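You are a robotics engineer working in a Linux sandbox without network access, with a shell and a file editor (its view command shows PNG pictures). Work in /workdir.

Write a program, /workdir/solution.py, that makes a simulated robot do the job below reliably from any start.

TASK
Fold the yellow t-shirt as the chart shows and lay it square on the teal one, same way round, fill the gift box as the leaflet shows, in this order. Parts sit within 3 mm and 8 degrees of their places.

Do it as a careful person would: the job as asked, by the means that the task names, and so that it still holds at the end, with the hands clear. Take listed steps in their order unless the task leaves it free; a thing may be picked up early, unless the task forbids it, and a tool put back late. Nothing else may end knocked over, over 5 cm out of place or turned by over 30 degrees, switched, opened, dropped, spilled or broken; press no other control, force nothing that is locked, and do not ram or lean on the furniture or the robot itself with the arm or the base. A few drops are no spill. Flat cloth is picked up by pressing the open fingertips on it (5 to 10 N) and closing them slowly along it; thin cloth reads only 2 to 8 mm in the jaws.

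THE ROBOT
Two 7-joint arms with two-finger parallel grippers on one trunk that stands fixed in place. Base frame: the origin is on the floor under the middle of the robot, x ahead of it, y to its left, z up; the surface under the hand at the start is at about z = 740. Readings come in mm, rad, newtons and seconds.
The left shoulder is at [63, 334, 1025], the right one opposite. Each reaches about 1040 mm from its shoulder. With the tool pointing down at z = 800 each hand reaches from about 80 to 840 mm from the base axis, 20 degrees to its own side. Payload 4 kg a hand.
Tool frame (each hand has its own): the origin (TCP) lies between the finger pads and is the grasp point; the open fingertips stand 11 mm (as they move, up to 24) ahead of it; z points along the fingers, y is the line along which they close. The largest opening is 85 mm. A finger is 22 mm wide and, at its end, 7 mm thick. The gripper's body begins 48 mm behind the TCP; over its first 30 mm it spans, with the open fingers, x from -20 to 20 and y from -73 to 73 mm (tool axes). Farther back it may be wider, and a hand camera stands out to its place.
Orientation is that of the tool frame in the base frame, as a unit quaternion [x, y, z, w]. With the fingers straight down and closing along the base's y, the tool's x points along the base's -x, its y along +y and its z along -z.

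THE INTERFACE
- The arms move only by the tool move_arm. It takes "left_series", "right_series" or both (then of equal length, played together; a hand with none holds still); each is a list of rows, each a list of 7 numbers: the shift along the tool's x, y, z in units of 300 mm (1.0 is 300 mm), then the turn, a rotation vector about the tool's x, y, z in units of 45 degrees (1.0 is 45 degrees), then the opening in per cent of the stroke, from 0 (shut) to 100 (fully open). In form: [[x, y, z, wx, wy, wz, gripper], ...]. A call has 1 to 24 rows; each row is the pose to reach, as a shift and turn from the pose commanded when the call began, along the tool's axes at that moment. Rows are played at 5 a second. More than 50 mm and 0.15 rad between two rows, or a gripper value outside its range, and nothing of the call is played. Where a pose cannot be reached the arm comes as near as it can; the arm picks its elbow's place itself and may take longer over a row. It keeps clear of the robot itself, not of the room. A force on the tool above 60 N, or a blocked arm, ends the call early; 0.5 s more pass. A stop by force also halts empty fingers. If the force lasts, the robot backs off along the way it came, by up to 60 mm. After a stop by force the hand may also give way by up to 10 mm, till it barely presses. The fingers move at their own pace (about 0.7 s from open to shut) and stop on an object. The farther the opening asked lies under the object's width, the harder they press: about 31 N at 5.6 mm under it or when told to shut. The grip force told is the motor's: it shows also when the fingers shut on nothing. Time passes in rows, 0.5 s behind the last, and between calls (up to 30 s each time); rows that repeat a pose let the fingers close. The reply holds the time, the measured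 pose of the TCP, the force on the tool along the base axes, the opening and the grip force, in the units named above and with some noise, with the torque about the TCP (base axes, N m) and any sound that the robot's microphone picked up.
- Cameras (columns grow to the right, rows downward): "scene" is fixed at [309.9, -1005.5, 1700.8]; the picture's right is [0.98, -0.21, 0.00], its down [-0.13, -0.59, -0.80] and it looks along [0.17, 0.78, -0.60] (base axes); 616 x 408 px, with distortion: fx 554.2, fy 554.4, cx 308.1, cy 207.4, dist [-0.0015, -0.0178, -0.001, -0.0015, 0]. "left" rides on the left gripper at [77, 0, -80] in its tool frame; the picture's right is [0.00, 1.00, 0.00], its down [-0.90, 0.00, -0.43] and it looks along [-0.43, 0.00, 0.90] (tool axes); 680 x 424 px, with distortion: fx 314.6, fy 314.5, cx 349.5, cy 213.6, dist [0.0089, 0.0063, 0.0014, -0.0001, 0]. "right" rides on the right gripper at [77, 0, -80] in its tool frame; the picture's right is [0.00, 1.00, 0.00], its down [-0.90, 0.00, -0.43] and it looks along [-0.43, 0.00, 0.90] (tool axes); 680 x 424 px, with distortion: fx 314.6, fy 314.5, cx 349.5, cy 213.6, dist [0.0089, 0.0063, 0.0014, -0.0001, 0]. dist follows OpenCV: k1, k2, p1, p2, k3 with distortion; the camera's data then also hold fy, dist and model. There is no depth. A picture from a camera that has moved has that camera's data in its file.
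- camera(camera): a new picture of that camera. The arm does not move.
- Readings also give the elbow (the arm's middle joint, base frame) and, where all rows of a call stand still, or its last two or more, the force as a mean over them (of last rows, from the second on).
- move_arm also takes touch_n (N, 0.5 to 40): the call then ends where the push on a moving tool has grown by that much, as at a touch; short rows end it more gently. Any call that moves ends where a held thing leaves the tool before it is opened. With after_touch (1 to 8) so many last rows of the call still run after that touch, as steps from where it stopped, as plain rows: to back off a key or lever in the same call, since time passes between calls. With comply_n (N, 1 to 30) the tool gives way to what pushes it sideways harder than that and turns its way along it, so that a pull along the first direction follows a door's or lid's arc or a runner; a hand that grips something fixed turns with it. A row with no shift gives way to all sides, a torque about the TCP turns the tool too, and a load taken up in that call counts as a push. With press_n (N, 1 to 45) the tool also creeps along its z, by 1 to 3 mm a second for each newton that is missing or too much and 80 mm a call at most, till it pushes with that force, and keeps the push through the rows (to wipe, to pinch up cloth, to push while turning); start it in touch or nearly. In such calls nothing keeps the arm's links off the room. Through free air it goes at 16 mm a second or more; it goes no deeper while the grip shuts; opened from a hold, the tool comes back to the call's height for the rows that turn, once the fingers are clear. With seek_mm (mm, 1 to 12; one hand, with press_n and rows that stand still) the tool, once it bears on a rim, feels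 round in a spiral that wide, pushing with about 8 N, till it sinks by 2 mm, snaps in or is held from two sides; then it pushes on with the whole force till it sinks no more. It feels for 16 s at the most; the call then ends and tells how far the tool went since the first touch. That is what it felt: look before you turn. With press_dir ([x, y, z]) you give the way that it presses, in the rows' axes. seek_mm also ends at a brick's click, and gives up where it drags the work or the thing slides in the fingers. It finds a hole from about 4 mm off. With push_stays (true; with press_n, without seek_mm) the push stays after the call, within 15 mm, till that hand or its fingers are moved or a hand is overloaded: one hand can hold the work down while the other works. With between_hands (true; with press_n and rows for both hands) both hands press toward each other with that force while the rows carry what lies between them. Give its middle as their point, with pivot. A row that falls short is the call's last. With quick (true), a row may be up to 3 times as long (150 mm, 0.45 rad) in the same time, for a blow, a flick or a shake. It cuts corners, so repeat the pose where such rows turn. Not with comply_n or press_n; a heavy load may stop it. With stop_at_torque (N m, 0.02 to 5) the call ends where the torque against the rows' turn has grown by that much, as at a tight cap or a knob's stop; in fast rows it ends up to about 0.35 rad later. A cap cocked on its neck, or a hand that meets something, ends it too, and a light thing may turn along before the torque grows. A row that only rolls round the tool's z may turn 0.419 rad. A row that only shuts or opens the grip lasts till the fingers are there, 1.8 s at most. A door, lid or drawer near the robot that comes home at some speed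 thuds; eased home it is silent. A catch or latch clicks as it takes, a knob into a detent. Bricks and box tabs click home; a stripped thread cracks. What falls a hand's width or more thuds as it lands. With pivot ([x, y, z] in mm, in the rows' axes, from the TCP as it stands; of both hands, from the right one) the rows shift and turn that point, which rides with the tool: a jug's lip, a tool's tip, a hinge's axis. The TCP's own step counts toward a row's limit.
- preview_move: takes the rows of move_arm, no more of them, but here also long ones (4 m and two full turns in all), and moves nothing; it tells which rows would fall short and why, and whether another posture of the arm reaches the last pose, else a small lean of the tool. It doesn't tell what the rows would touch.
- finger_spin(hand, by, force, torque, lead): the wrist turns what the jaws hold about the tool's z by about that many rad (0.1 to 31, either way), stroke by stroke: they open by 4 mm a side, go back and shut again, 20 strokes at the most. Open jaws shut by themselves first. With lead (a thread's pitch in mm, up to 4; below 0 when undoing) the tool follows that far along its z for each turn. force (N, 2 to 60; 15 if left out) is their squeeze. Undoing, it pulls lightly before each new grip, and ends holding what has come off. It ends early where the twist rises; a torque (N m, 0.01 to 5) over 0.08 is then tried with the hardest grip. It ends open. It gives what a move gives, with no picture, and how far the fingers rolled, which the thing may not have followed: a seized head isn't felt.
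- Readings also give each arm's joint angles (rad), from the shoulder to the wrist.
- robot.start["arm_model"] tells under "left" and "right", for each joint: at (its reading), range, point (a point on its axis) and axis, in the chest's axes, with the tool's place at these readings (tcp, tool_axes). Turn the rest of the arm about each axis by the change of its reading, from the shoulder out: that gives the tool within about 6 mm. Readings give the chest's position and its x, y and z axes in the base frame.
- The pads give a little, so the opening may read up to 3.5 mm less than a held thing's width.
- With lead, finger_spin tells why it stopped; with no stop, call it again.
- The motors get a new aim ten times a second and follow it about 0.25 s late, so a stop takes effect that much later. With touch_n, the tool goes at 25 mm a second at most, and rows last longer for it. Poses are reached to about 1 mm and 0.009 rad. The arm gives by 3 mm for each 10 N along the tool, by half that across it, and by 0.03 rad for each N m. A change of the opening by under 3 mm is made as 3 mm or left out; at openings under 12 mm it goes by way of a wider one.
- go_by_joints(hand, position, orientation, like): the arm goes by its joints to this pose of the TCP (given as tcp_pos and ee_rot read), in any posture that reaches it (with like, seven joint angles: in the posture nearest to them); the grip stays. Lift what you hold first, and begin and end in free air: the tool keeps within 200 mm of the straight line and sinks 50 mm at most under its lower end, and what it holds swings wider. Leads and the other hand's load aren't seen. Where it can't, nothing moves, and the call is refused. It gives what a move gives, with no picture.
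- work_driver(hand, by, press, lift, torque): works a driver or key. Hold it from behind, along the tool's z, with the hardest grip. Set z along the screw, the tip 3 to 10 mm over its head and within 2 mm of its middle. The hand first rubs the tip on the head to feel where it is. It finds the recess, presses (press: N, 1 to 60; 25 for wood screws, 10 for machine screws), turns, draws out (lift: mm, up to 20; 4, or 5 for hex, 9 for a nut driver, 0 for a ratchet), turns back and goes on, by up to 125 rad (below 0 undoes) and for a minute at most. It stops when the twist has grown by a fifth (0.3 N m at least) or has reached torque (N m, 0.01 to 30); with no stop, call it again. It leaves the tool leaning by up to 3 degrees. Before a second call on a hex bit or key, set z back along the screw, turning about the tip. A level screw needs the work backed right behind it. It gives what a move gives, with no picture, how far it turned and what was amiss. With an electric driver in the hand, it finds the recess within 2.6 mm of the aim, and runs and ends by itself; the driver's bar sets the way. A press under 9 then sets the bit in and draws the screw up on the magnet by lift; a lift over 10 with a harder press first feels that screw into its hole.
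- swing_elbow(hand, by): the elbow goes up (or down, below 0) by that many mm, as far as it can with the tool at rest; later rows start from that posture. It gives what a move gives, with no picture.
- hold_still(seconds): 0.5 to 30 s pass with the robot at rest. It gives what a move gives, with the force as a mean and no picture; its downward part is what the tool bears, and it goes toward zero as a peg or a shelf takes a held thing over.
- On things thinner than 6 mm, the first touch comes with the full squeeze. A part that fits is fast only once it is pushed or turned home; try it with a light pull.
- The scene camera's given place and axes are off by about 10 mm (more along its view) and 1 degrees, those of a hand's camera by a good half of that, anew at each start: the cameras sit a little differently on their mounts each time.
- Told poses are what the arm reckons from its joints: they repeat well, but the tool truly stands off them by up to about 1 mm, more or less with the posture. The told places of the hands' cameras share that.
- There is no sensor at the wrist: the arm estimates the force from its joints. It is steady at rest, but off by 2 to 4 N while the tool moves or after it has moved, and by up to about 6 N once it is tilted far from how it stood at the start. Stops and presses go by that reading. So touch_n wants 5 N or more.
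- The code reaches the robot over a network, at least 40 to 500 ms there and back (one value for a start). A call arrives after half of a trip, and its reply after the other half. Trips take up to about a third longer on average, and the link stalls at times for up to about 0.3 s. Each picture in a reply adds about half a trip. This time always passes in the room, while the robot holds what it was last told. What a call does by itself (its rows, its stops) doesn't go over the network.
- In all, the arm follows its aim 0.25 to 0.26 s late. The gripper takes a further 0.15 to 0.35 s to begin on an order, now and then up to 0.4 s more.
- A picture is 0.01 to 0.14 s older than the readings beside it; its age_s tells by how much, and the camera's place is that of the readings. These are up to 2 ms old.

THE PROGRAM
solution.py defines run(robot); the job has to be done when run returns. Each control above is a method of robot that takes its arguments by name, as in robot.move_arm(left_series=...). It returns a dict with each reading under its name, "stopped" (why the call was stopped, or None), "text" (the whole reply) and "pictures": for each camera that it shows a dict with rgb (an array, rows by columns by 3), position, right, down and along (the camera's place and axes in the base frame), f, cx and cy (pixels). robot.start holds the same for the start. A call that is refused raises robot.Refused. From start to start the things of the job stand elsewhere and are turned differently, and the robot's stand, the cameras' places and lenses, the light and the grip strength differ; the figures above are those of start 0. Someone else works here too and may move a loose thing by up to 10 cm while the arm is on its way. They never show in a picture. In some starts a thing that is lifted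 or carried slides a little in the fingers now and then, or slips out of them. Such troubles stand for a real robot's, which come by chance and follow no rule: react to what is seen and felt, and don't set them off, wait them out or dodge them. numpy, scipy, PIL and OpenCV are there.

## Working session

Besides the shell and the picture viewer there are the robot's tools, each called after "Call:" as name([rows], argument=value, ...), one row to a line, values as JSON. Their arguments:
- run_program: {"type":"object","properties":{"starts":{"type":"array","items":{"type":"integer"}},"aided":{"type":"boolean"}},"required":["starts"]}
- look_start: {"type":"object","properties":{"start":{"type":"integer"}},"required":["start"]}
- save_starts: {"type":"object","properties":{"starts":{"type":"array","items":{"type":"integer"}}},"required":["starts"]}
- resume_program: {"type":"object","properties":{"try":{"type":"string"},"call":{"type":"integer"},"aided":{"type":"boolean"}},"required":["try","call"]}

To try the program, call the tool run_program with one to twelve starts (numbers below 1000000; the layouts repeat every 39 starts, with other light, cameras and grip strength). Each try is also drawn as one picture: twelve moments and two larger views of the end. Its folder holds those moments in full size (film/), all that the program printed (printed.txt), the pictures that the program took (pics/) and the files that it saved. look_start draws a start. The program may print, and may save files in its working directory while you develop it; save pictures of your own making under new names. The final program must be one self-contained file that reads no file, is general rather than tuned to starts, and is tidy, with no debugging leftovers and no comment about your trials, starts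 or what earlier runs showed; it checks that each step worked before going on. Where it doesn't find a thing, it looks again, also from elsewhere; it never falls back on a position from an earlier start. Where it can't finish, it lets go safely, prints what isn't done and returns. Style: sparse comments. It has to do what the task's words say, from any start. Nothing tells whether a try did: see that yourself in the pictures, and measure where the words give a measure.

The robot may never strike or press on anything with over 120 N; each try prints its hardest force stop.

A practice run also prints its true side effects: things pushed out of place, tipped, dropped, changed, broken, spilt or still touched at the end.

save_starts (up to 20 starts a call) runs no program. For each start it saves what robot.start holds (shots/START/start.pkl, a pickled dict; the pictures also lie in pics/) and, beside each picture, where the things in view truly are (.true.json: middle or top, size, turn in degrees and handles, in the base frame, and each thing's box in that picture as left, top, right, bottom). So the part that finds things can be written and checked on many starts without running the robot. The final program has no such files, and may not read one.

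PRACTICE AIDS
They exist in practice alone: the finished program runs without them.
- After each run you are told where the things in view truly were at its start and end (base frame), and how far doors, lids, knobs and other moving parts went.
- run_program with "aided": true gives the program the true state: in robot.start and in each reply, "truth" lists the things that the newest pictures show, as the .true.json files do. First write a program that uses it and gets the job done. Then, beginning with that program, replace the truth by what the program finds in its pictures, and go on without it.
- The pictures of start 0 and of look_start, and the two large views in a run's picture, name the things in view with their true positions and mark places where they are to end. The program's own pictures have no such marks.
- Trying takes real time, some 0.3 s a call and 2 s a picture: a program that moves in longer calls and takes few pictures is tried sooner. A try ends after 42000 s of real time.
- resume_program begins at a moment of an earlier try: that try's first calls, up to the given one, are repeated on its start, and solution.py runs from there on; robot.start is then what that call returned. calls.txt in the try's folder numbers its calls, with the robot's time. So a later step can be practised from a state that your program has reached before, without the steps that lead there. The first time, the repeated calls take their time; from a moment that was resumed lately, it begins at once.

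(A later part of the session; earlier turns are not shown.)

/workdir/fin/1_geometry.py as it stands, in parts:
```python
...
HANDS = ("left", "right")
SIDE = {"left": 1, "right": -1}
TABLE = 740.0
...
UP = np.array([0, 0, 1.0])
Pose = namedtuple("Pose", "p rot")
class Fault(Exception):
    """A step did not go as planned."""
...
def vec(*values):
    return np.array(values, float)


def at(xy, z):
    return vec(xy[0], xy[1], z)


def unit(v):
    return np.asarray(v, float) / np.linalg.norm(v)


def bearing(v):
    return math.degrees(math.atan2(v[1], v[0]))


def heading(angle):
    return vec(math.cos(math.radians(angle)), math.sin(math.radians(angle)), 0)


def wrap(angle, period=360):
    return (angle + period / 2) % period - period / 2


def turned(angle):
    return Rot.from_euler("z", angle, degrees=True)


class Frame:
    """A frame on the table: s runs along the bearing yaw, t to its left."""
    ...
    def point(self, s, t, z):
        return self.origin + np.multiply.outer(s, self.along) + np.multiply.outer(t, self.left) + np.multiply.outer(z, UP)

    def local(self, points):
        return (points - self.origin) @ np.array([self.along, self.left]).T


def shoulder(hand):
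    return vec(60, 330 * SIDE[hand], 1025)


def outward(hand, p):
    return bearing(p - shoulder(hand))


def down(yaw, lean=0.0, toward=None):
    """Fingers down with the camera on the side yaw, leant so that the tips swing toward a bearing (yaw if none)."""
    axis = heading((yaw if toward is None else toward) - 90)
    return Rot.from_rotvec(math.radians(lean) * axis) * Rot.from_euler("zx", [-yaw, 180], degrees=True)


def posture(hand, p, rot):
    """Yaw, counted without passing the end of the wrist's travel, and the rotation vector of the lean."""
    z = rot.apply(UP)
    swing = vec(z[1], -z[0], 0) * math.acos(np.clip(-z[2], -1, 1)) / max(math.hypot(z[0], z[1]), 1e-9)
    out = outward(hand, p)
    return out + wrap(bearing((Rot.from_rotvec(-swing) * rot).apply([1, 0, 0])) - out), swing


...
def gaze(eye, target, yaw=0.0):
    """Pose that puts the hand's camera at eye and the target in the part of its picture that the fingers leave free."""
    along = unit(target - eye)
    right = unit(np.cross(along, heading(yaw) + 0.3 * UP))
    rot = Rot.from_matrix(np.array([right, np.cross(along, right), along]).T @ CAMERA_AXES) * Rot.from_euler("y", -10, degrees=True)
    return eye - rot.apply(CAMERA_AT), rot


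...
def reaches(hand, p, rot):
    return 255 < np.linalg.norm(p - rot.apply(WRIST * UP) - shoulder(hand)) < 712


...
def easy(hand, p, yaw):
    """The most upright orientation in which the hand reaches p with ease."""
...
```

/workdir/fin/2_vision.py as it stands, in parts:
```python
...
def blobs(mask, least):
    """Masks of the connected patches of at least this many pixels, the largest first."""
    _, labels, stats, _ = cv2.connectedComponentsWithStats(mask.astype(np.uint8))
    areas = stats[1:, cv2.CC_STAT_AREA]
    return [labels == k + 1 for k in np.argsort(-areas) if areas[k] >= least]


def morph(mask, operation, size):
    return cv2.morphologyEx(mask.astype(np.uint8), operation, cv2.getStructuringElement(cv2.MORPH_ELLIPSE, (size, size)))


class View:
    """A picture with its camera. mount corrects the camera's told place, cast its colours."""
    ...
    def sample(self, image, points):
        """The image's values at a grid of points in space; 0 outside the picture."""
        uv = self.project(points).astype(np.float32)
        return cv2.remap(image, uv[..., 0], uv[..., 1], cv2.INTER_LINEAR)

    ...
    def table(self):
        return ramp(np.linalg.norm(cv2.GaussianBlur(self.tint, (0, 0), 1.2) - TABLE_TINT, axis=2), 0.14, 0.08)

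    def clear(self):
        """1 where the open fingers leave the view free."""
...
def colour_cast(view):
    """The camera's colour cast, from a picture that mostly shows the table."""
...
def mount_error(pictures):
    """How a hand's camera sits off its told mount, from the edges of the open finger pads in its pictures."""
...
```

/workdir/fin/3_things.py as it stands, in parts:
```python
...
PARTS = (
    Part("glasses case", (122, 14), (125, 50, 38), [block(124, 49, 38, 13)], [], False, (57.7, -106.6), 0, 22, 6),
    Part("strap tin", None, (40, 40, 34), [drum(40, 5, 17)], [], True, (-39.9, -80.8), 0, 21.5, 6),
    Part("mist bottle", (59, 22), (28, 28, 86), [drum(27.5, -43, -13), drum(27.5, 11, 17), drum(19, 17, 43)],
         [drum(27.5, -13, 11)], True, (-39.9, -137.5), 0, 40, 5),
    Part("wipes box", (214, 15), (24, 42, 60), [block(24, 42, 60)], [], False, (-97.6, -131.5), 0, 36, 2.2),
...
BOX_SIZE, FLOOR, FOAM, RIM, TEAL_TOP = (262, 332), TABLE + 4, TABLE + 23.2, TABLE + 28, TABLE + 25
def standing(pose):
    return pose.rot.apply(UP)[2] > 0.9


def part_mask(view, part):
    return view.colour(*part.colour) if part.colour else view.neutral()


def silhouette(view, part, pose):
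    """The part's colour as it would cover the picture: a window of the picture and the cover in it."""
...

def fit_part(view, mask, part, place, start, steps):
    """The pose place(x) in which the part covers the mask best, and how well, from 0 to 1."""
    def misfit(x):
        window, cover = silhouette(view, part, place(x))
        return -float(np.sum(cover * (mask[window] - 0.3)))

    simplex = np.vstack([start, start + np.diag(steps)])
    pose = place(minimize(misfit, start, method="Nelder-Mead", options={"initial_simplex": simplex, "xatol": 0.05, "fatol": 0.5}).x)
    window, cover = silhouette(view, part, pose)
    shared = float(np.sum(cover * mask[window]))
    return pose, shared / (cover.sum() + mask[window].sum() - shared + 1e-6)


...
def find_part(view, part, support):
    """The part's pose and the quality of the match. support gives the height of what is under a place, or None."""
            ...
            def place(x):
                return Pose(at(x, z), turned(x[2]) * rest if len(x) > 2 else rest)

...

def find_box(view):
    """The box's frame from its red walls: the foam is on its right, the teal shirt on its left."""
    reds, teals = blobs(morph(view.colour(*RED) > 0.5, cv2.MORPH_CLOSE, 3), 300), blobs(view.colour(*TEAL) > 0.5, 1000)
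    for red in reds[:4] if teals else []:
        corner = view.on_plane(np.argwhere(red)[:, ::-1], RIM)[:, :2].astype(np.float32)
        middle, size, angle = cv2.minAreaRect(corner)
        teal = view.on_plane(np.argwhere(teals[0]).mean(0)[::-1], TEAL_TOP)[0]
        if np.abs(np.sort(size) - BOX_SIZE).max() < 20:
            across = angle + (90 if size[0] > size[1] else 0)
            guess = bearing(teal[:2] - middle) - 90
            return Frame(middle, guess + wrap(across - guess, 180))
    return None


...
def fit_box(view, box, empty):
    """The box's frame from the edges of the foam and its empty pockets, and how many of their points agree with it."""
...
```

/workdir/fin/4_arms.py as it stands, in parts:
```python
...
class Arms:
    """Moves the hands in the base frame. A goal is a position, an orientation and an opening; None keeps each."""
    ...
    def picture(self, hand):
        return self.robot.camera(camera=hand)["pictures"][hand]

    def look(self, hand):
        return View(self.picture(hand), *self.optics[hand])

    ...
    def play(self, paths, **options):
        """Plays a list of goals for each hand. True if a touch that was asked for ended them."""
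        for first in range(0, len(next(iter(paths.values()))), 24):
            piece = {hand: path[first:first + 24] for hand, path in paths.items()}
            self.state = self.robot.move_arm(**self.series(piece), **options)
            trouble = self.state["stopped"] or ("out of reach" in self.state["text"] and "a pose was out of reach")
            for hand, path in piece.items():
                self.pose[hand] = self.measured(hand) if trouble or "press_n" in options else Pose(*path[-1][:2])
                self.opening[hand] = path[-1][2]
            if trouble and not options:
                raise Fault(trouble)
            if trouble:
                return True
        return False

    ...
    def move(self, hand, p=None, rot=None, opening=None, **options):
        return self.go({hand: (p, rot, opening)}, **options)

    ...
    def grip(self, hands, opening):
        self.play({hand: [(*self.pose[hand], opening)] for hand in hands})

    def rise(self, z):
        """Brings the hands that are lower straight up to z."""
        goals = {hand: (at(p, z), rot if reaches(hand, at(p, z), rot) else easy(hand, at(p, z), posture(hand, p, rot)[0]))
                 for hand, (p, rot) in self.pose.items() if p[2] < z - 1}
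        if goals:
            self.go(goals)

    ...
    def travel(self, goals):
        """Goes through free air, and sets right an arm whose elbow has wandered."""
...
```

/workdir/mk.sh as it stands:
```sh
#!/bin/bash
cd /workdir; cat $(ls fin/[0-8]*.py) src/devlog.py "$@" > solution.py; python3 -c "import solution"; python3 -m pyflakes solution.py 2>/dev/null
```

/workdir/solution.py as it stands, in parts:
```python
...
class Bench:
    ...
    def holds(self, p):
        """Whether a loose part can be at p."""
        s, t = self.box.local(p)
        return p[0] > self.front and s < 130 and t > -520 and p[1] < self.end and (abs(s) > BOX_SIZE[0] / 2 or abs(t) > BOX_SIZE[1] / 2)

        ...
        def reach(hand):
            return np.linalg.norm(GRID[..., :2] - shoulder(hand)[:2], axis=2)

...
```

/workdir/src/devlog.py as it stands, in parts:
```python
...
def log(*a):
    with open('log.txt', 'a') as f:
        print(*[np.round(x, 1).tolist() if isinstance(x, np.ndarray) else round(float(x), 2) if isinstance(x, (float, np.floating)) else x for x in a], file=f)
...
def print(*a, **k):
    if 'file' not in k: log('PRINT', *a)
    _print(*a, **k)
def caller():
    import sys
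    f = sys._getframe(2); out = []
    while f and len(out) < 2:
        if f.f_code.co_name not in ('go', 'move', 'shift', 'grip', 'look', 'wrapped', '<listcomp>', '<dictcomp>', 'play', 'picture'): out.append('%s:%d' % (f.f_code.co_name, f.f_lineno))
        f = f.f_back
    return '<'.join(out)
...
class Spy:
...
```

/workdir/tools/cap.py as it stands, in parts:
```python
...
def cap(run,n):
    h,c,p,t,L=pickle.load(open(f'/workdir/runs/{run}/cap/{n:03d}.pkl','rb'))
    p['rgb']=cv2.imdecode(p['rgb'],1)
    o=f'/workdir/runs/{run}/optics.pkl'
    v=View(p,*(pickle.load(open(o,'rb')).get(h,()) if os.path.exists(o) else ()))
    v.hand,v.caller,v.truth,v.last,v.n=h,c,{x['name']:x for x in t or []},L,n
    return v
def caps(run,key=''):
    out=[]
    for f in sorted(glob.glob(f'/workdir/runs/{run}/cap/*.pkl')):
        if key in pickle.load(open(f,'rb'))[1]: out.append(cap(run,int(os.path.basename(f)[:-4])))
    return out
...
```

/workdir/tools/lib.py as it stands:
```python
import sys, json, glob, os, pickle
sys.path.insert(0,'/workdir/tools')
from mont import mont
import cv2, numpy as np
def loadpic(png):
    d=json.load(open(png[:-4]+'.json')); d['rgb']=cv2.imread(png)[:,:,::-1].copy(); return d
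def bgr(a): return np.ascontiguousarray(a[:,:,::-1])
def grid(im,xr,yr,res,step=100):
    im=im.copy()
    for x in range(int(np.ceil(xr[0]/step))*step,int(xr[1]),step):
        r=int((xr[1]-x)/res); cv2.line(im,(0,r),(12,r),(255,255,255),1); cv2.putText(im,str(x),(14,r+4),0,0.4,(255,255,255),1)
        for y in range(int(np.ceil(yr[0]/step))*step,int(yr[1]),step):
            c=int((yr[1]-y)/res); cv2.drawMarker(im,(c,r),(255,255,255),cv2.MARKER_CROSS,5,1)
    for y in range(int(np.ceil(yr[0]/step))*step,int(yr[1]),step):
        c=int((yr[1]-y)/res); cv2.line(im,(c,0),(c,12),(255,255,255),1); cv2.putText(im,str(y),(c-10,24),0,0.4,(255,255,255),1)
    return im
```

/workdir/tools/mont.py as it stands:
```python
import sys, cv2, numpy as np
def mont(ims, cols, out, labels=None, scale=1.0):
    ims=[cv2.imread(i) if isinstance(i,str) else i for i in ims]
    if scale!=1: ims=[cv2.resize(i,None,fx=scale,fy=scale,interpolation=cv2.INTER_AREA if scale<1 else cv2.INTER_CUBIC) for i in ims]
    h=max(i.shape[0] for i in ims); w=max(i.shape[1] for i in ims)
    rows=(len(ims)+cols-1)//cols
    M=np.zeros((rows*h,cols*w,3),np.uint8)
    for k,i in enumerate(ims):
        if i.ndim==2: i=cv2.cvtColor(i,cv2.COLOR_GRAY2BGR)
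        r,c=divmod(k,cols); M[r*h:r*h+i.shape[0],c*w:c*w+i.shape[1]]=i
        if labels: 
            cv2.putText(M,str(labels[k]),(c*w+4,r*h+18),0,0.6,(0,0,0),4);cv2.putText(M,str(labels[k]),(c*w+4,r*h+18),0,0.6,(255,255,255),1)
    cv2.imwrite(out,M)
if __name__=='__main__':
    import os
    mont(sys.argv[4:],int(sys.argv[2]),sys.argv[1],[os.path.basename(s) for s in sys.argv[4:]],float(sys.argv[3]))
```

```bash
cd /workdir && cat > fin/5_bench.py <<'E'


# The table

GRID = np.stack(np.meshgrid(np.arange(150, 950, 5.0), np.arange(-800, 850, 5.0), TABLE, indexing="ij"), -1)[:, :, 0]
LOOKOUTS = ((560, 0), (520, -130), (560, 150), (460, 0))
NEAR, TRAVEL = TABLE + 140, TABLE + 175


def park(hand):
    return vec(380, 540 * SIDE[hand], 1040), down(20 * SIDE[hand])


def radius(hand, p):
    return np.linalg.norm((p - shoulder(hand))[..., :2], axis=-1)


class Bench:
    """What has been seen of the table: its edges, the box, the loose parts and the room between them."""

    def __init__(self, arms):
        self.arms, self.box, self.parts, self.middle = arms, None, {}, 0.0
        pictures = {hand: [arms.robot.start["pictures"][hand]] for hand in HANDS}
        for x, go in ((500, arms.home), (560, arms.move)):
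            for hand, goal in self.lookouts(x, 0).items():
                go(hand, *goal[:2])
                pictures[hand].append(arms.picture(hand))
        for hand, taken in pictures.items():
            arms.optics[hand] = mount_error(taken), colour_cast(View(taken[-1]))
        self.survey([])

    def lookouts(self, x, aside):
        return {hand: (*gaze(vec(x, k * max(k * y, 70), 1380), vec(640, y, TABLE)), 100)
                for hand, k in SIDE.items() for y in [self.middle + aside + 165 * k]}

    def support(self, p):
        """The height on which a loose part would rest at p, or None where none can be."""
        s, t = self.box.local(p)
        if abs(s) < BOX_SIZE[0] / 2 and abs(t) < BOX_SIZE[1] / 2:
            return FOAM if t < -50 else TEAL_TOP + 18
        return TABLE if p[0] > self.front and s < 200 and t > -520 and p[1] < self.end else None

    def survey(self, wanted, first=0):
        """Looks from above, and again from elsewhere till the box and the wanted parts are found."""
        self.arms.rise(TRAVEL)
        self.parts, box = {}, None
        for x, aside in np.roll(LOOKOUTS, -first, 0):
            self.arms.travel(self.lookouts(x, aside))
            views = [self.arms.look(hand) for hand in HANDS]
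            if not box:
                box = next(filter(None, map(find_box, views[::-1])), None)
                if not box:
                    continue
                self.box = box
                self.map(views)
            for part in wanted:
                pose, quality = max((find_part(view, part, self.support) for view in views), key=lambda found: found[1])
                if quality > 0.42:
                    self.parts.setdefault(part.name, pose)
            if len(self.parts) == len(wanted):
                break
        if not box:
            raise Fault("the box was not found")
        self.middle = box.origin[1] + 50

    def map(self, views):
        bare = np.max([view.sample(view.table() * view.clear(), GRID) for view in views], 0) > 0.5
        bare = blobs(morph(bare, cv2.MORPH_OPEN, 5), 0)[0]
        self.front = np.percentile(GRID[bare.argmax(0)[bare.any(0)], 0, 0], 15)
        self.end = np.percentile(GRID[0, -1 - bare[:, ::-1].argmax(1)[bare.any(1)], 1], 70)
        self.room = 5 * cv2.distanceTransform(np.pad(bare, 1).astype(np.uint8), cv2.DIST_L2, 5)[1:-1, 1:-1]
        self.line = float(np.clip(250, self.box.origin[1] + BOX_SIZE[1] / 2 + 205, self.end - 250))

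    def clearance(self, points, part):
        """How far the points are from the box's front and from the parts other than this one."""
        things = [self.box.point(-BOX_SIZE[0] / 2, np.linspace(-0.5, 0.5, 35) * BOX_SIZE[1], 0)]
        things += [pose.p + pose.rot.apply(np.vstack(other.solids) * scale) for other in PARTS for scale in (1, 0.5)
                   for name, pose in self.parts.items() if name == other.name != part.name]
        return cKDTree(np.vstack(things)[:, :2]).query(points[..., :2])[0]

    def free_spot(self, hand, part, needed, limit=np.inf):
        """A place with this much room, right of the limit if may be, that this hand and the right one reach."""
        room = np.minimum(self.room + max(needed - 110, 0), self.clearance(GRID, part))
        cost = 6 * np.maximum(needed - room, 0) + 2 * np.maximum(GRID[..., 1] - limit, 0) + 0.1 * np.abs(radius("right", GRID) - 450)
        cost += 1e4 * ((np.abs(radius(hand, GRID) - 480) > 200) | (np.abs(radius("right", GRID) - 480) > 200) | (np.minimum(room, self.room) < 40))
        if cost.min() >= 1e4:
            raise Fault("there is no free place for the " + part.name)
        return GRID.reshape(-1, 3)[cost.argmin()]


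# Handling the parts

def grip_height(part, lean):
    """The TCP's height over the foot of a part that it holds. The fingertips come forward as the jaws close."""
    ahead = 24 - 13 * (part.size[1] / 85) ** 2.7
    return part.hold + ahead * math.cos(math.radians(lean)) + 11 * math.sin(math.radians(lean))


def least_lean(hand, p, yaw):
    return next((lean for lean in range(0, 40, 3) if all(reaches(hand, at(p, z), down(yaw, lean)) for z in (TABLE + 45, NEAR))), 0)


def grip_yaw(bench, hand, part, pose):
    out = outward(hand, pose.p)
    if not (standing(pose) and part.round):
        return out + wrap(bearing(pose.rot.apply(vec(1, 0, 0) if standing(pose) else UP)) - out, 180)

    def freedom(yaw):
        fingers = pose.p + np.outer([-35, -15, 15, 35] + np.repeat([-0.5, 0.5], 2) * part.size[1], heading(yaw + 90))
        return min(bench.clearance(fingers, part).min(), 35) - 0.02 * abs(yaw - out)

    return max(out + np.arange(-90, 91, 15), key=freedom)


def hover(arms, hand, p, rot, z, opening=None):
    """Goes over p at the height z, or as high as the arm reaches there."""
    z = next((h for h in np.arange(z, TABLE + 105, -5) if reaches(hand, at(p, h), rot)), z)
    arms.move(hand, at(p, z), rot, opening, wait=1)


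def lower(arms, hand, p, step=4):
    """True if the hand met something on its way to p."""
    return arms.move(hand, p, step=step, touch_n=7)


def inspect(bench, hand, part, lean=0):
    """Looks at the part from straight above. Returns its pose and the lean in which the hand reaches it."""
    arms, pose = bench.arms, bench.parts[part.name]
    for _ in range(4):
        yaw, expected = grip_yaw(bench, hand, part, pose), pose.p
        lean = max(lean, least_lean(hand, expected, yaw))
        hover(arms, hand, expected, down(yaw, lean), NEAR + (bench.support(expected) or TABLE) - TABLE, 100)
        pose, quality = find_part(arms.look(hand), part, lambda p: bench.support(p) if np.linalg.norm(p - expected) < 170 else None)
        if quality < 0.5:
            break
        bench.parts[part.name] = pose
        if np.linalg.norm(pose.p - expected) < 12:
            return pose, lean
    raise Fault("the %s is not where it was seen" % part.name)


def holding(arms, hand, width):
    return -4 < arms.width(hand) - width < 3 and arms.state[hand + "_grasp_force"] > 3


def grasp(arms, hand, p, rot, part, width):
    """Comes down to p with the jaws round the part, shuts them and lifts. False if the part is not in them."""
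    arms.move(hand, p + UP * (part.size[2] - part.hold + 22), rot, (width + 24) / 0.85)
    if not lower(arms, hand, p, 5):
        arms.grip([hand], (width - part.squeeze) / 0.85)
    held = holding(arms, hand, width)
    if not held:
        arms.grip([hand], (width + 24) / 0.85)
    hover(arms, hand, arms.pose[hand].p, rot, TRAVEL)
    return held


def let_go(arms, hand, part, by):
    arms.grip([hand], (arms.width(hand) + by) / 0.85)
    p, rot = arms.pose[hand]
    arms.move(hand, p - rot.apply(UP) * (part.size[2] - part.hold + 12), step=15)
    hover(arms, hand, arms.pose[hand].p, rot, NEAR)


def put(arms, hand, part, p, rot):
    """Carries the part over p, lowers the TCP to p and lets go."""
    hover(arms, hand, p, rot, TRAVEL)
    arms.move(hand, p + 22 * UP, step=30)
    lower(arms, hand, p + 0.3 * UP, 3)
    let_go(arms, hand, part, 18)


def stand_up(bench, hand, part):
    """Lays a fallen part in a free place, crosswise to the arm, and tips it upright there."""
    arms, pose = bench.arms, bench.parts[part.name]
    foot = bearing(-pose.rot.apply(UP))
    width = part.size[0] if part.round else np.abs(pose.rot.inv().apply(heading(foot + 90))) @ part.size
    height = max(abs(pose.rot.apply(part.size)[2]) / 2 + 12, 27)
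    yaw, spot = grip_yaw(bench, hand, part, pose), bench.free_spot(hand, part, 170)
    if not grasp(arms, hand, at(pose.p, bench.support(pose.p) + height), down(yaw), part, width):
        return
    across = outward(hand, spot) - 90 * SIDE[hand]
    put(arms, hand, part, at(spot, TABLE + height), down(outward(hand, spot) + wrap(across + yaw - foot - outward(hand, spot))))
    bench.parts[part.name] = Pose(at(spot, pose.p[2]), turned(across - foot) * pose.rot)
    pose = inspect(bench, hand, part)[0]
    if standing(pose):
        return
    foot = across + wrap(bearing(pose.rot.apply(UP)) - across, 180)
    above = min(part.hold + 20, part.size[2] + 2)
    p = at(pose.p + heading(foot) * (part.size[2] / 2 - above), max(pose.p[2] + 10, TABLE + 25))
    hover(arms, hand, p, down(foot, 55), NEAR)
    if grasp(arms, hand, p, down(foot, 55), part, width):
        put(arms, hand, part, at(pose.p, TABLE + above), down(foot, -35))
        bench.parts[part.name] = Pose(at(pose.p, TABLE + part.size[2] / 2), turned(foot))


def take(bench, hand, part, lean=0):
    """Grips the part upright and lifts it. Returns the lean of the grip."""
    bench.arms.travel({other: park(other) for other in HANDS if other != hand})
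    for _ in range(4):
        pose, lean = inspect(bench, hand, part, lean)
        if not standing(pose):
            stand_up(bench, hand, part)
            continue
        p = pose.p + UP * (grip_height(part, lean) - part.size[2] / 2)
        if grasp(bench.arms, hand, p, down(grip_yaw(bench, hand, part, pose), lean), part, part.size[1]):
            return lean
    raise Fault("the %s could not be gripped" % part.name)


def set_aside(bench, hand, part, lean):
    spot = bench.free_spot(hand, part, 55 + max(part.size[:2]) / 2, bench.line - 330)
    put(bench.arms, hand, part, spot + grip_height(part, lean) * UP, down((outward(hand, spot) + outward("right", spot)) / 2, lean))


def clear_table(bench):
    """Moves the loose parts out of the room that the shirt needs."""
    faults = 0
    for _ in range(14):
        bench.survey(PARTS, faults)
        edges = {part.name: bench.parts[part.name].p[1] + max(part.size[:2]) / 2 for part in PARTS if part.name in bench.parts}
        part = max(PARTS, key=lambda part: edges.get(part.name, -np.inf))
        if edges.get(part.name, -np.inf) < bench.line - 285:
            return
        hand = "right" if radius("right", bench.parts[part.name].p) < 680 else "left"
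        try:
            set_aside(bench, hand, part, take(bench, hand, part))
        except Fault as fault:
            faults += 1
            print("While clearing the table:", fault)
            bench.arms.unload()
    raise Fault("the table could not be cleared")


def sight_box(bench, part, empty, lean):
    """Measures the box from beside the pocket and from over it, with the part in the right hand."""
    arms, seen = bench.arms, False
    for aside, z in (((-50, -70), TRAVEL), ((0, 0), RIM + 40 + grip_height(part, lean))):
        p = bench.box.point(*np.add(part.pocket, aside), 0)
        hover(arms, "right", p, down(bench.box.yaw + part.yaw, lean), TRAVEL)
        hover(arms, "right", p, down(bench.box.yaw + part.yaw, lean), z)
        box, agreeing = fit_box(arms.look("right"), bench.box, empty)
        if agreeing > 55:
            bench.box, seen = box, True
    return seen


def seat(bench, part, lean):
    """Lets the part down into its pocket, feeling for it if need be. True if it is in."""
    arms, hand = bench.arms, "right"
    home = bench.box.point(*part.pocket, FLOOR + 0.5 + grip_height(part, lean))
    arms.move(hand, home + 34 * UP, down(bench.box.yaw + part.yaw, lean), step=15, wait=1)
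    lower(arms, hand, home, 2.5)
    if not holding(arms, hand, part.size[1]):
        arms.grip([hand], (part.size[1] + 8) / 0.85)
        lower(arms, hand, home, 2.5)
        arms.grip([hand], (part.size[1] - part.squeeze) / 0.85)
    elif arms.pose[hand].p[2] > home[2] + 10:
        p, rot = arms.pose[hand]
        arms.play({hand: [(p, rot, arms.opening[hand])] * 3}, press_n=8, seek_mm=6, press_dir=rot.inv().apply(-UP).tolist())
    return arms.pose[hand].p[2] < home[2] + 11 and holding(arms, hand, part.size[1])


def insert(bench, part, empty):
    arms, hand = bench.arms, "right"
    if part.name not in bench.parts:
        raise Fault("the %s was not found" % part.name)
    if radius(hand, bench.parts[part.name].p) > 700:
        set_aside(bench, "left", part, take(bench, "left", part))
        bench.survey(empty)
        return False
    lean = take(bench, hand, part, least_lean(hand, bench.box.point(*part.pocket, 0), bench.box.yaw + part.yaw))
    if not (sight_box(bench, part, empty, lean) and seat(bench, part, lean)):
        hover(arms, hand, *arms.pose[hand], TRAVEL)
        if holding(arms, hand, part.size[1]):
            set_aside(bench, hand, part, lean)
        raise Fault("the %s did not go into its pocket" % part.name)
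    let_go(arms, hand, part, 8)
    view = arms.look(hand)
    top = bench.box.point(*(part.pocket + np.mgrid[-5:6, -5:6].T).T, FLOOR + part.size[2])
    return view.sample(part_mask(view, part), top).mean() > 0.6


def fill_box(bench, remaining):
    """Puts the parts in their pockets in the leaflet's order, and takes them off the list as they go in."""
    for part in list(remaining):
        for attempt in range(6):
            try:
                bench.survey(remaining, attempt)
                if insert(bench, part, remaining):
                    remaining.remove(part)
                    break
            except Fault as fault:
                print("While filling the box:", fault)
                bench.arms.unload()
        else:
            return
E
cat >> fin/4_arms.py <<'E'

    def unload(self):
        """Sets down whatever the hands still hold, right under them, and brings them up."""
        for hand in HANDS:
            if self.width(hand) > 0.3 and self.state[hand + "_grasp_force"] > 3:
                p, rot = self.pose[hand]
                self.move(hand, at(p, TABLE + 45), easy(hand, at(p, TABLE + 45), posture(hand, p, rot)[0]), step=5, touch_n=7)
                self.grip([hand], min(self.width(hand) / 0.85 + 25, 100))
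        self.rise(TABLE + 175)
E
python3 - <<'E'
s=open('/workdir/fin/5_bench.py').read()
s=s.replace("        bench.survey(empty)\n        return False","        return False")
open('/workdir/fin/5_bench.py','w').write(s)
E
cat > src/partsonly.py <<'E'


def run(robot):
    arms = Arms(Spy(robot))
    bench = Bench(arms)
    pickle.dump(arms.optics, open('optics.pkl', 'wb'))
    clear_table(bench)
    log('front', bench.front, 'end', bench.end, 'line', bench.line, 'box', bench.box.origin)
    rng = np.random.default_rng(int(robot.start['left_tcp_pos'][0] * 10))
    drops = {PARTS[k].name for k in rng.choice(5, 2, replace=False)}
    log('drops', drops)
    real = sight_box
    def dropping(bench, part, empty, lean):
        if part.name in drops:
            drops.remove(part.name)
            p, rot = arms.pose['right']
            q = bench.box.point(*part.pocket, p[2])
            d = unit(q - p) * 25
            arms.play({'right': [(p + d * k, rot, 100) for k in (0, 1, 2, 3)]})
            raise Fault('forced drop of the ' + part.name)
        return real(bench, part, empty, lean)
    globals()['sight_box'] = dropping
    remaining = list(PARTS)
    fill_box(bench, remaining)
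    print('remaining', [p.name for p in remaining])
    bench.survey([])
    for n, t in TRUTH.items(): log('TRUE', n, t['centre'], t.get('yaw'), t.get('tilt'))
E
./mk.sh src/partsonly.py
```

```text
(no output)
```

Call:
run_program(starts=[15,7,8,9], aided=true)

```text
start 15: the program ran to its end; ended at 389 s after 229 calls; force stops 0; side effects: none; picture: runs/022_start15/film.png
truly, at the start (base frame, mm): yellow t-shirt middle [596.0, 487.0, 761.0], its own corners (two of the hem, then the upper outer ends) [[562.0, 500.0, 750.0], [589.0, 494.0, 741.0], [592.0, 431.0, 741.0], [556.0, 576.0, 741.0]], the middle of its top edge [650.0, 511.0, 743.0], 23% lying open; small glasses case middle [424.0, 112.0, 759.0], turned 122.0 degrees; strap tin middle [324.0, -43.0, 757.0], turned 92.0 degrees; lens mist bottle middle [471.0, -180.0, 783.0], turned -168.0 degrees; sun stick middle [480.0, -92.0, 771.0], turned -97.0 degrees; wipes box middle [490.0, 307.0, 770.0], turned 41.0 degrees; gift box middle [670.0, -30.0, 754.0], turned -90.0 degrees; folded teal t-shirt middle [667.0, 25.0, 754.0], turned -90.0 degrees; blue cloth middle [616.0, -292.0, 762.0], its own corners [[629.0, -345.0, 740.0], [728.0, -297.0, 740.0], [671.0, -346.0, 771.0], [580.0, -225.0, 740.0]], 20% lying open
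truly, at the end (base frame, mm): yellow t-shirt middle [596.0, 487.0, 761.0], its own corners (two of the hem, then the upper outer ends) [[562.0, 500.0, 750.0], [589.0, 494.0, 741.0], [592.0, 431.0, 741.0], [556.0, 576.0, 741.0]], the middle of its top edge [650.0, 511.0, 743.0], 23% lying open; small glasses case middle [734.0, -136.0, 765.0], turned 90.0 degrees; strap tin middle [636.0, -112.0, 763.0], turned 75.0 degrees; lens mist bottle middle [635.0, -169.0, 789.0], turned 171.0 degrees; sun stick middle [577.0, -106.0, 777.0], turned -79.0 degrees; wipes box middle [578.0, -162.0, 776.0], turned 90.0 degrees
While filling the box: forced drop of the glasses case
While filling the box: forced drop of the sun stick
remaining []

start 7: the program ran to its end; ended at 380 s after 204 calls; force stops 0; side effects: none; picture: runs/022_start7/film.png
truly, at the start (base frame, mm): yellow t-shirt middle [612.0, 252.0, 761.0], its own corners (two of the hem, then the upper outer ends) [[576.0, 258.0, 751.0], [604.0, 258.0, 741.0], [621.0, 197.0, 741.0], [552.0, 330.0, 741.0]], the middle of its top edge [659.0, 290.0, 743.0], 23% lying open; small glasses case middle [425.0, -112.0, 759.0], turned -15.0 degrees; strap tin middle [613.0, 133.0, 757.0], turned -111.0 degrees; lens mist bottle middle [364.0, -246.0, 783.0], turned -5.0 degrees; sun stick middle [289.0, -299.0, 771.0], turned 6.0 degrees; wipes box middle [425.0, 60.0, 770.0], turned -47.0 degrees; gift box middle [670.0, -180.0, 754.0], turned -90.0 degrees; blue cloth middle [616.0, -442.0, 762.0], its own corners [[629.0, -495.0, 740.0], [728.0, -447.0, 740.0], [671.0, -496.0, 771.0], [580.0, -375.0, 740.0]], 20% lying open; folded teal t-shirt middle [667.0, -125.0, 754.0],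 turned -90.0 degrees
truly, at the end (base frame, mm): yellow t-shirt middle [612.0, 252.0, 761.0], its own corners (two of the hem, then the upper outer ends) [[576.0, 258.0, 751.0], [604.0, 258.0, 741.0], [621.0, 197.0, 741.0], [552.0, 330.0, 741.0]], the middle of its top edge [659.0, 290.0, 743.0], 23% lying open; small glasses case middle [734.0, -295.0, 765.0], turned -89.0 degrees; strap tin middle [635.0, -270.0, 763.0], turned -140.0 degrees; lens mist bottle middle [636.0, -326.0, 789.0], turned -20.0 degrees; sun stick middle [576.0, -265.0, 777.0], turned 89.0 degrees; wipes box middle [577.0, -321.0, 776.0], turned -89.0 degrees
While filling the box: forced drop of the glasses case
While filling the box: forced drop of the strap tin
remaining []

start 8: the program ran to its end; ended at 459 s after 253 calls; force stops 0; side effects: none; picture: runs/022_start8/film.png
truly, at the start (base frame, mm): yellow t-shirt middle [754.0, 327.0, 761.0], its own corners (two of the hem, then the upper outer ends) [[719.0, 330.0, 751.0], [746.0, 332.0, 741.0], [766.0, 272.0, 741.0], [691.0, 402.0, 741.0]], the middle of its top edge [800.0, 366.0, 743.0], 23% lying open; small glasses case middle [542.0, -31.0, 759.0], turned 0.0 degrees; strap tin middle [572.0, 94.0, 757.0], turned 132.0 degrees; lens mist bottle middle [469.0, -181.0, 783.0], turned -117.0 degrees; sun stick middle [552.0, -165.0, 771.0], turned -98.0 degrees; wipes box middle [443.0, -10.0, 770.0], turned 173.0 degrees; gift box middle [720.0, -130.0, 754.0], turned -90.0 degrees; folded teal t-shirt middle [717.0, -75.0, 754.0], turned -90.0 degrees; blue cloth middle [666.0, -392.0, 762.0], its own corners [[679.0, -445.0, 740.0], [778.0, -397.0, 740.0], [721.0, -446.0, 771.0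], [630.0, -325.0, 740.0]], 20% lying open
truly, at the end (base frame, mm): yellow t-shirt middle [754.0, 327.0, 761.0], its own corners (two of the hem, then the upper outer ends) [[719.0, 330.0, 751.0], [746.0, 332.0, 741.0], [766.0, 272.0, 741.0], [691.0, 402.0, 741.0]], the middle of its top edge [800.0, 366.0, 743.0], 23% lying open; small glasses case middle [779.0, -237.0, 765.0], turned -90.0 degrees; strap tin middle [681.0, -212.0, 763.0], turned 78.0 degrees; lens mist bottle middle [681.0, -269.0, 789.0], turned -136.0 degrees; sun stick middle [622.0, -205.0, 777.0], turned 64.0 degrees; wipes box middle [622.0, -263.0, 776.0], turned 90.0 degrees
While filling the box: forced drop of the wipes box
While filling the box: forced drop of the sun stick
remaining []

start 9: the program ran to its end; ended at 404 s after 201 calls; force stops 0; side effects: none; picture: runs/022_start9/film.png
truly, at the start (base frame, mm): yellow t-shirt middle [613.0, 354.0, 761.0], its own corners (two of the hem, then the upper outer ends) [[578.0, 365.0, 750.0], [606.0, 361.0, 741.0], [613.0, 298.0, 741.0], [566.0, 440.0, 741.0]], the middle of its top edge [665.0, 383.0, 743.0], 23% lying open; small glasses case middle [530.0, -59.0, 759.0], turned 7.0 degrees; strap tin middle [443.0, -146.0, 757.0], turned 14.0 degrees; lens mist bottle middle [339.0, -89.0, 783.0], turned -43.0 degrees; sun stick middle [676.0, 151.0, 771.0], turned -54.0 degrees; wipes box middle [500.0, 85.0, 770.0], turned 8.0 degrees; blue cloth middle [666.0, -342.0, 762.0], its own corners [[679.0, -395.0, 740.0], [778.0, -347.0, 740.0], [721.0, -396.0, 771.0], [630.0, -275.0, 740.0]], 20% lying open; gift box middle [720.0, -80.0, 754.0], turned -90.0 degrees; folded teal t-shirt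 middle [717.0, -25.0, 754.0], turned -90.0 degrees
truly, at the end (base frame, mm): yellow t-shirt middle [613.0, 354.0, 761.0], its own corners (two of the hem, then the upper outer ends) [[578.0, 365.0, 750.0], [606.0, 361.0, 741.0], [613.0, 298.0, 741.0], [566.0, 440.0, 741.0]], the middle of its top edge [665.0, 383.0, 743.0], 23% lying open; small glasses case middle [781.0, -197.0, 765.0], turned -91.0 degrees; strap tin middle [684.0, -169.0, 763.0], turned -82.0 degrees; lens mist bottle middle [683.0, -226.0, 789.0], turned -83.0 degrees; sun stick middle [626.0, -163.0, 777.0], turned 9.0 degrees; wipes box middle [626.0, -219.0, 776.0], turned -91.0 degrees
While filling the box: forced drop of the strap tin
While filling the box: forced drop of the wipes box
remaining []
```

```bash
cd /workdir && for n in 15 7 8 9; do echo == $n; grep 'fit_box\|!!\|PRINT\|REFUSED\|^front\|stand_up.*put\|TRUE.*\(case\|tin\|bottle\|stick\|wipes\)' runs/022_start$n/log.txt | sed 's/the commanded pose now lies.*//; s/stopped in row//; s/the force on the tool changed.*/touch/' | cut -c1-200 | awk '/fit_box/{printf "%s", $0; f=1; next} {if(f)print ""; f=0; print}' | sed 's/    fit_box//g; s/, 0.0\]/]/g'; grep -c stand_up runs/022_start$n/log.txt; done
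```

```text
== 15
front 195.0 end 695.0 line 342.06 box [670.5, -28.9]
PRINT While filling the box: forced drop of the glasses case
 [669.5, -30.3] 0.05 112 [670.1, -30.0] 0.05 112 [669.6, -29.5] 0.07 187 [670.2, -29.3] 0.05 109
106 t184 r146 move lower:679<seat:809 | r [630.6, -110.2, 803.5] F[0, 1, 1] w39.7 g21 !!  10 (right hand): touch
107 t202 r169 move seat:816<insert:828 | r [636.7, -111.8, 789.2] F[-5, 6, 9] w39.7 g21 !! the right tool went since the first touch: [5.7, -1.9, -1.2]
 [674.9, -30.2] 0.3 128 [675.6, -29.9] 0.27 96
130 t233 r200 move lower:679<seat:809 | r [636.9, -172.5, 820.6] F[-1, 1, 3] w27.5 g16 !!  10 (right hand): touch
131 t240 r210 move seat:816<insert:828 | r [633.7, -168.2, 804.4] F[0, 1, 2] w27.5 g17 !! the right tool went since the first touch: [-3.5, 4.2, -16.2] /  3 (right hand): it sank and bears again, or i
 [674.4, -29.8] 0.33 83 [674.8, -30.0] 0.25 114
PRINT While filling the box: forced drop of the sun stick
 [674.6, -30.1] 0.26 113 [674.7, -29.7] 0.24 102
PRINT remaining []
TRUE small glasses case [734.0, -136.0, 765.0] 90.0 0
TRUE strap tin [636.0, -112.0, 763.0] 75.0 0
TRUE lens mist bottle [635.0, -169.0, 789.0] 171.0 0
TRUE sun stick [577.0, -106.0, 777.0] -79.0 0
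TRUE wipes box [578.0, -162.0, 776.0] 90.0 0
9
== 7
front 190.0 end 545.0 line 250.0 box [668.1, -179.0]
PRINT While filling the box: forced drop of the glasses case
 [669.2, -180.0] -0.13 129 [668.9, -179.6] -0.07 151
82 t159 r145 move lower:679<seat:809 | r [726.9, -286.0, 802.4] F[1, 0, -3] w50.2 g27 !!  11 (right hand): touch
83 t177 r169 move seat:816<insert:828 | r [733.0, -289.2, 787.4] F[-4, 3, 8] w50.2 g26 !! the right tool went since the first touch: [5.9, -3.0, -1.8]
PRINT While filling the box: forced drop of the strap tin
 [674.6, -181.9] 0.05 180 [675.3, -181.5] -0.0 101
123 t246 r229 move lower:679<seat:809 | r [635.3, -266.1, 800.8] F[0, 2, 1] w39.6 g26 !!  10 (right hand): touch
124 t252 r235 move seat:816<insert:828 | r [631.1, -269.8, 784.9] F[0, 1, -1] w39.6 g25 !! the right tool went since the first touch: [-4.3, -3.7, -16.0] /  3 (right hand): it sank and bears again, or
 [672.2, -188.2] 0.67 130 [673.0, -188.1] 0.58 122 [671.9, -188.1] 0.8 90 [672.7, -188.0] 0.61 109 [672.3, -188.5] 0.68 117 [672.3, -187.8] 0.69 100
PRINT remaining []
TRUE small glasses case [734.0, -295.0, 765.0] -89.0 0
TRUE strap tin [635.0, -270.0, 763.0] -140.0 0
TRUE lens mist bottle [636.0, -326.0, 789.0] -20.0 0
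TRUE sun stick [576.0, -265.0, 777.0] 89.0 0
TRUE wipes box [577.0, -321.0, 776.0] -89.0 0
0
== 8
front 245.0 end 595.0 line 250.0 box [718.9, -129.9]
 [719.7, -131.6] -0.02 121 [720.1, -130.4] -0.08 133 [719.7, -131.1] -0.04 175 [720.6, -130.6] -0.13 105 [719.7, -131.6] -0.08 125 [720.4, -130.8] -0.12 107
PRINT While filling the box: forced drop of the wipes box
 [719.1, -130.9] 0.1 91 [719.6, -130.7] 0.12 98
PRINT While filling the box: forced drop of the sun stick
 [719.2, -131.3] 0.0 118 [719.6, -130.5] -0.03 99
PRINT remaining []
TRUE small glasses case [779.0, -237.0, 765.0] -90.0 0
TRUE strap tin [681.0, -212.0, 763.0] 78.0 0
TRUE lens mist bottle [681.0, -269.0, 789.0] -136.0 0
TRUE sun stick [622.0, -205.0, 777.0] 64.0 0
TRUE wipes box [622.0, -263.0, 776.0] 90.0 0
9
== 9
front 245.0 end 645.0 line 291.23 box [718.4, -79.8]
 [719.1, -80.7] 0.16 135 [719.8, -80.3] 0.08 107
69 t128 r100 move lower:679<seat:809 | r [778.1, -186.9, 803.9] F[1, 0, -1] w49.9 g22 !!  11 (right hand): touch
70 t146 r121 move seat:816<insert:828 | r [776.6, -194.1, 788.2] F[4, 0, 8] w49.9 g22 !! the right tool went since the first touch: [-1.3, -7.2, -2.5]
PRINT While filling the box: forced drop of the strap tin
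 [719.6, -86.0] -0.24 182 [720.1, -85.3] -0.12 91
106 t217 r177 move lower:679<seat:809 | r [676.3, -167.2, 800.0] F[0, 0, 0] w39.6 g18 !!  9 (right hand): touch
107 t235 r204 move seat:816<insert:828 | r [683.4, -169.8, 786.0] F[0, 4, 6] w39.6 g19 !! the right tool went since the first touch: [6.9, -2.4, -1.3]
 [723.8, -89.6] -0.37 123 [724.3, -89.1] -0.26 86
130 t274 r239 move lower:679<seat:809 | r [682.5, -229.7, 821.1] F[1, 0, 1] w27.5 g19 !!  10 (right hand): touch
131 t281 r248 move seat:816<insert:828 | r [679.9, -225.5, 804.9] F[1, 1, 1] w27.5 g18 !! the right tool went since the first touch: [-2.7, 3.9, -16.1] /  3 (right hand): it sank and bears again, or i
PRINT While filling the box: forced drop of the wipes box
 [722.8, -88.5] -0.42 91 [723.8, -88.4] -0.48 102 [723.4, -88.7] -0.47 109 [723.7, -87.8] -0.49 106
PRINT remaining []
TRUE small glasses case [781.0, -197.0, 765.0] -91.0 0
TRUE strap tin [684.0, -169.0, 763.0] -82.0 0
TRUE lens mist bottle [683.0, -226.0, 789.0] -83.0 0
TRUE sun stick [626.0, -163.0, 777.0] 9.0 0
TRUE wipes box [626.0, -219.0, 776.0] -91.0 0
0
```

```bash
cd /workdir && python3 - <<'E'
s=open('fin/3_things.py').read()
s=s.replace('''def fit_part(view, mask''','''def match(view, mask, part, pose):
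    """How well the part in this pose explains the mask, from 0 to 1."""
    window, cover = silhouette(view, part, pose)
    shared = float(np.sum(cover * mask[window]))
    return shared / (cover.sum() + mask[window].sum() - shared + 1e-6)


def fit_part(view, mask''').replace('''    window, cover = silhouette(view, part, pose)
    shared = float(np.sum(cover * mask[window]))
    return pose, shared / (cover.sum() + mask[window].sum() - shared + 1e-6)
''','''    return pose, match(view, mask, part, pose)
''').replace('''"""The pose place(x) in which the part covers the mask best, and how well, from 0 to 1."""''','''"""The pose place(x) in which the part covers the mask best, and how well."""''')
s=s.replace('''def find_box(view):''','''def seated(view, box, part):
    """Whether the part shows down in its pocket rather than on the foam."""
    def matching(foot):
        middle = foot + part.size[2] / 2
        shape = part._replace(solids=[np.maximum(solid, (-np.inf, -np.inf, FOAM - middle)) for solid in part.solids])
        return match(view, part_mask(view, part), shape, Pose(box.point(*part.pocket, middle), turned(box.yaw)))

    return matching(FLOOR) > max(matching(FOAM), 0.5)


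def find_box(view):''')
open('fin/3_things.py','w').write(s)
s=open('fin/5_bench.py').read()
s=s.replace('''def lower(arms, hand, p, step=4):
    """True if the hand met something on its way to p."""
    return arms.move(hand, p, step=step, touch_n=7)''','''def lower(arms, hand, p, step, force=7):
    """True if the hand met something on its way to p."""
    return arms.move(hand, p, step=step, touch_n=force)''')
s=s.replace('''    lower(arms, hand, home, 2.5)
    if not holding''','''    for force in (7, 11, 11):
        if not lower(arms, hand, home, 2.5, force) or arms.pose[hand].p[2] < home[2] + 6:
            break
    if not holding''')
a=s.index("    view = arms.look(hand)\n    top"); b=s.index("def fill_box")
s=s[:a]+'''    return part.colour is None or seated(arms.look(hand), bench.box, part)


'''+s[b:]
open('fin/5_bench.py','w').write(s)
E
cat > /tmp/v.py <<'E'
exec(open('/workdir/tools/cap.py').read().split("if __name__")[0])
import re
for n in (15,7,8,9):
    run='022_start%d'%n
    L=open(f'/workdir/runs/{run}/log.txt').read().split('\n')
    vs=[v for v in caps(run,'insert') if v.caller.startswith('insert')]
    for v,part in zip(vs,PARTS):
        i=[k for k,l in enumerate(L) if l.startswith('%d '%v.n)][0]
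        l=[x for x in L[:i] if 'fit_box' in x][-1]; a=[float(x) for x in re.findall(r'-?[\d.]+',l)]
        box=Frame(a[:2],a[3]); out=[]
        for foot in (FLOOR,FOAM):
            middle = foot + part.size[2] / 2
            shape = part._replace(solids=[np.maximum(solid, (-np.inf, -np.inf, FOAM - middle)) for solid in part.solids])
            out.append(match(v, part_mask(v, part), shape, Pose(box.point(*part.pocket, middle), turned(box.yaw))))
        print(part.name,'%.2f %.2f'%tuple(out),end=' | ')
    print()
E
python3 /tmp/v.py; sed -n '/stand_up/p' runs/022_start8/log.txt | cut -c1-150
```

```text
glasses case 0.92 0.83 | strap tin 0.50 0.55 | mist bottle 0.80 0.46 | wipes box 0.65 0.46 | sun stick 0.83 0.35 | 
glasses case 0.84 0.75 | strap tin 0.55 0.57 | mist bottle 0.88 0.42 | wipes box 0.62 0.49 | sun stick 0.84 0.35 | 
glasses case 0.94 0.83 | strap tin 0.49 0.51 | mist bottle 0.85 0.42 | wipes box 0.63 0.47 | sun stick 0.87 0.35 | 
glasses case 0.72 0.67 | strap tin 0.53 0.58 | mist bottle 0.78 0.45 | wipes box 0.65 0.47 | sun stick 0.84 0.37 | 
205 t377 r310 move grasp:704<stand_up:736 | r [488.5, -195.6, 812.7] F[0, -1, 0] w46.4 g0
207 t381 r313 move grasp:706<stand_up:736 | r [488.1, -196.3, 766.8] F[0, -1, 0] w21.6 g19
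210 t388 r321 move put:724<stand_up:739 | r [354.9, 9.8, 788.9] F[-1, -2, 1] w21.6 g19
216 t400 r331 came inspect:689<stand_up:741 right
217 t405 r335 move hover:674<stand_up:747 | r [374.6, -6.5, 880.0] F[-2, 0, 0] w84.8 g0
218 t406 r336 move hover:674<stand_up:747 | r [374.6, -6.6, 879.8] F[-2, 0, 0] w84.8 g0
219 t407 r337 move grasp:704<stand_up:748 | r [375.1, -6.2, 811.0] F[-1, 1, 2] w46.0 g0
221 t412 r341 move grasp:706<stand_up:748 | r [375.2, -7.0, 765.1] F[-1, 2, 3] w21.6 g19
224 t418 r348 move put:724<stand_up:749 | r [354.9, 10.9, 819.7] F[-1, -2, 0] w21.6 g20
```

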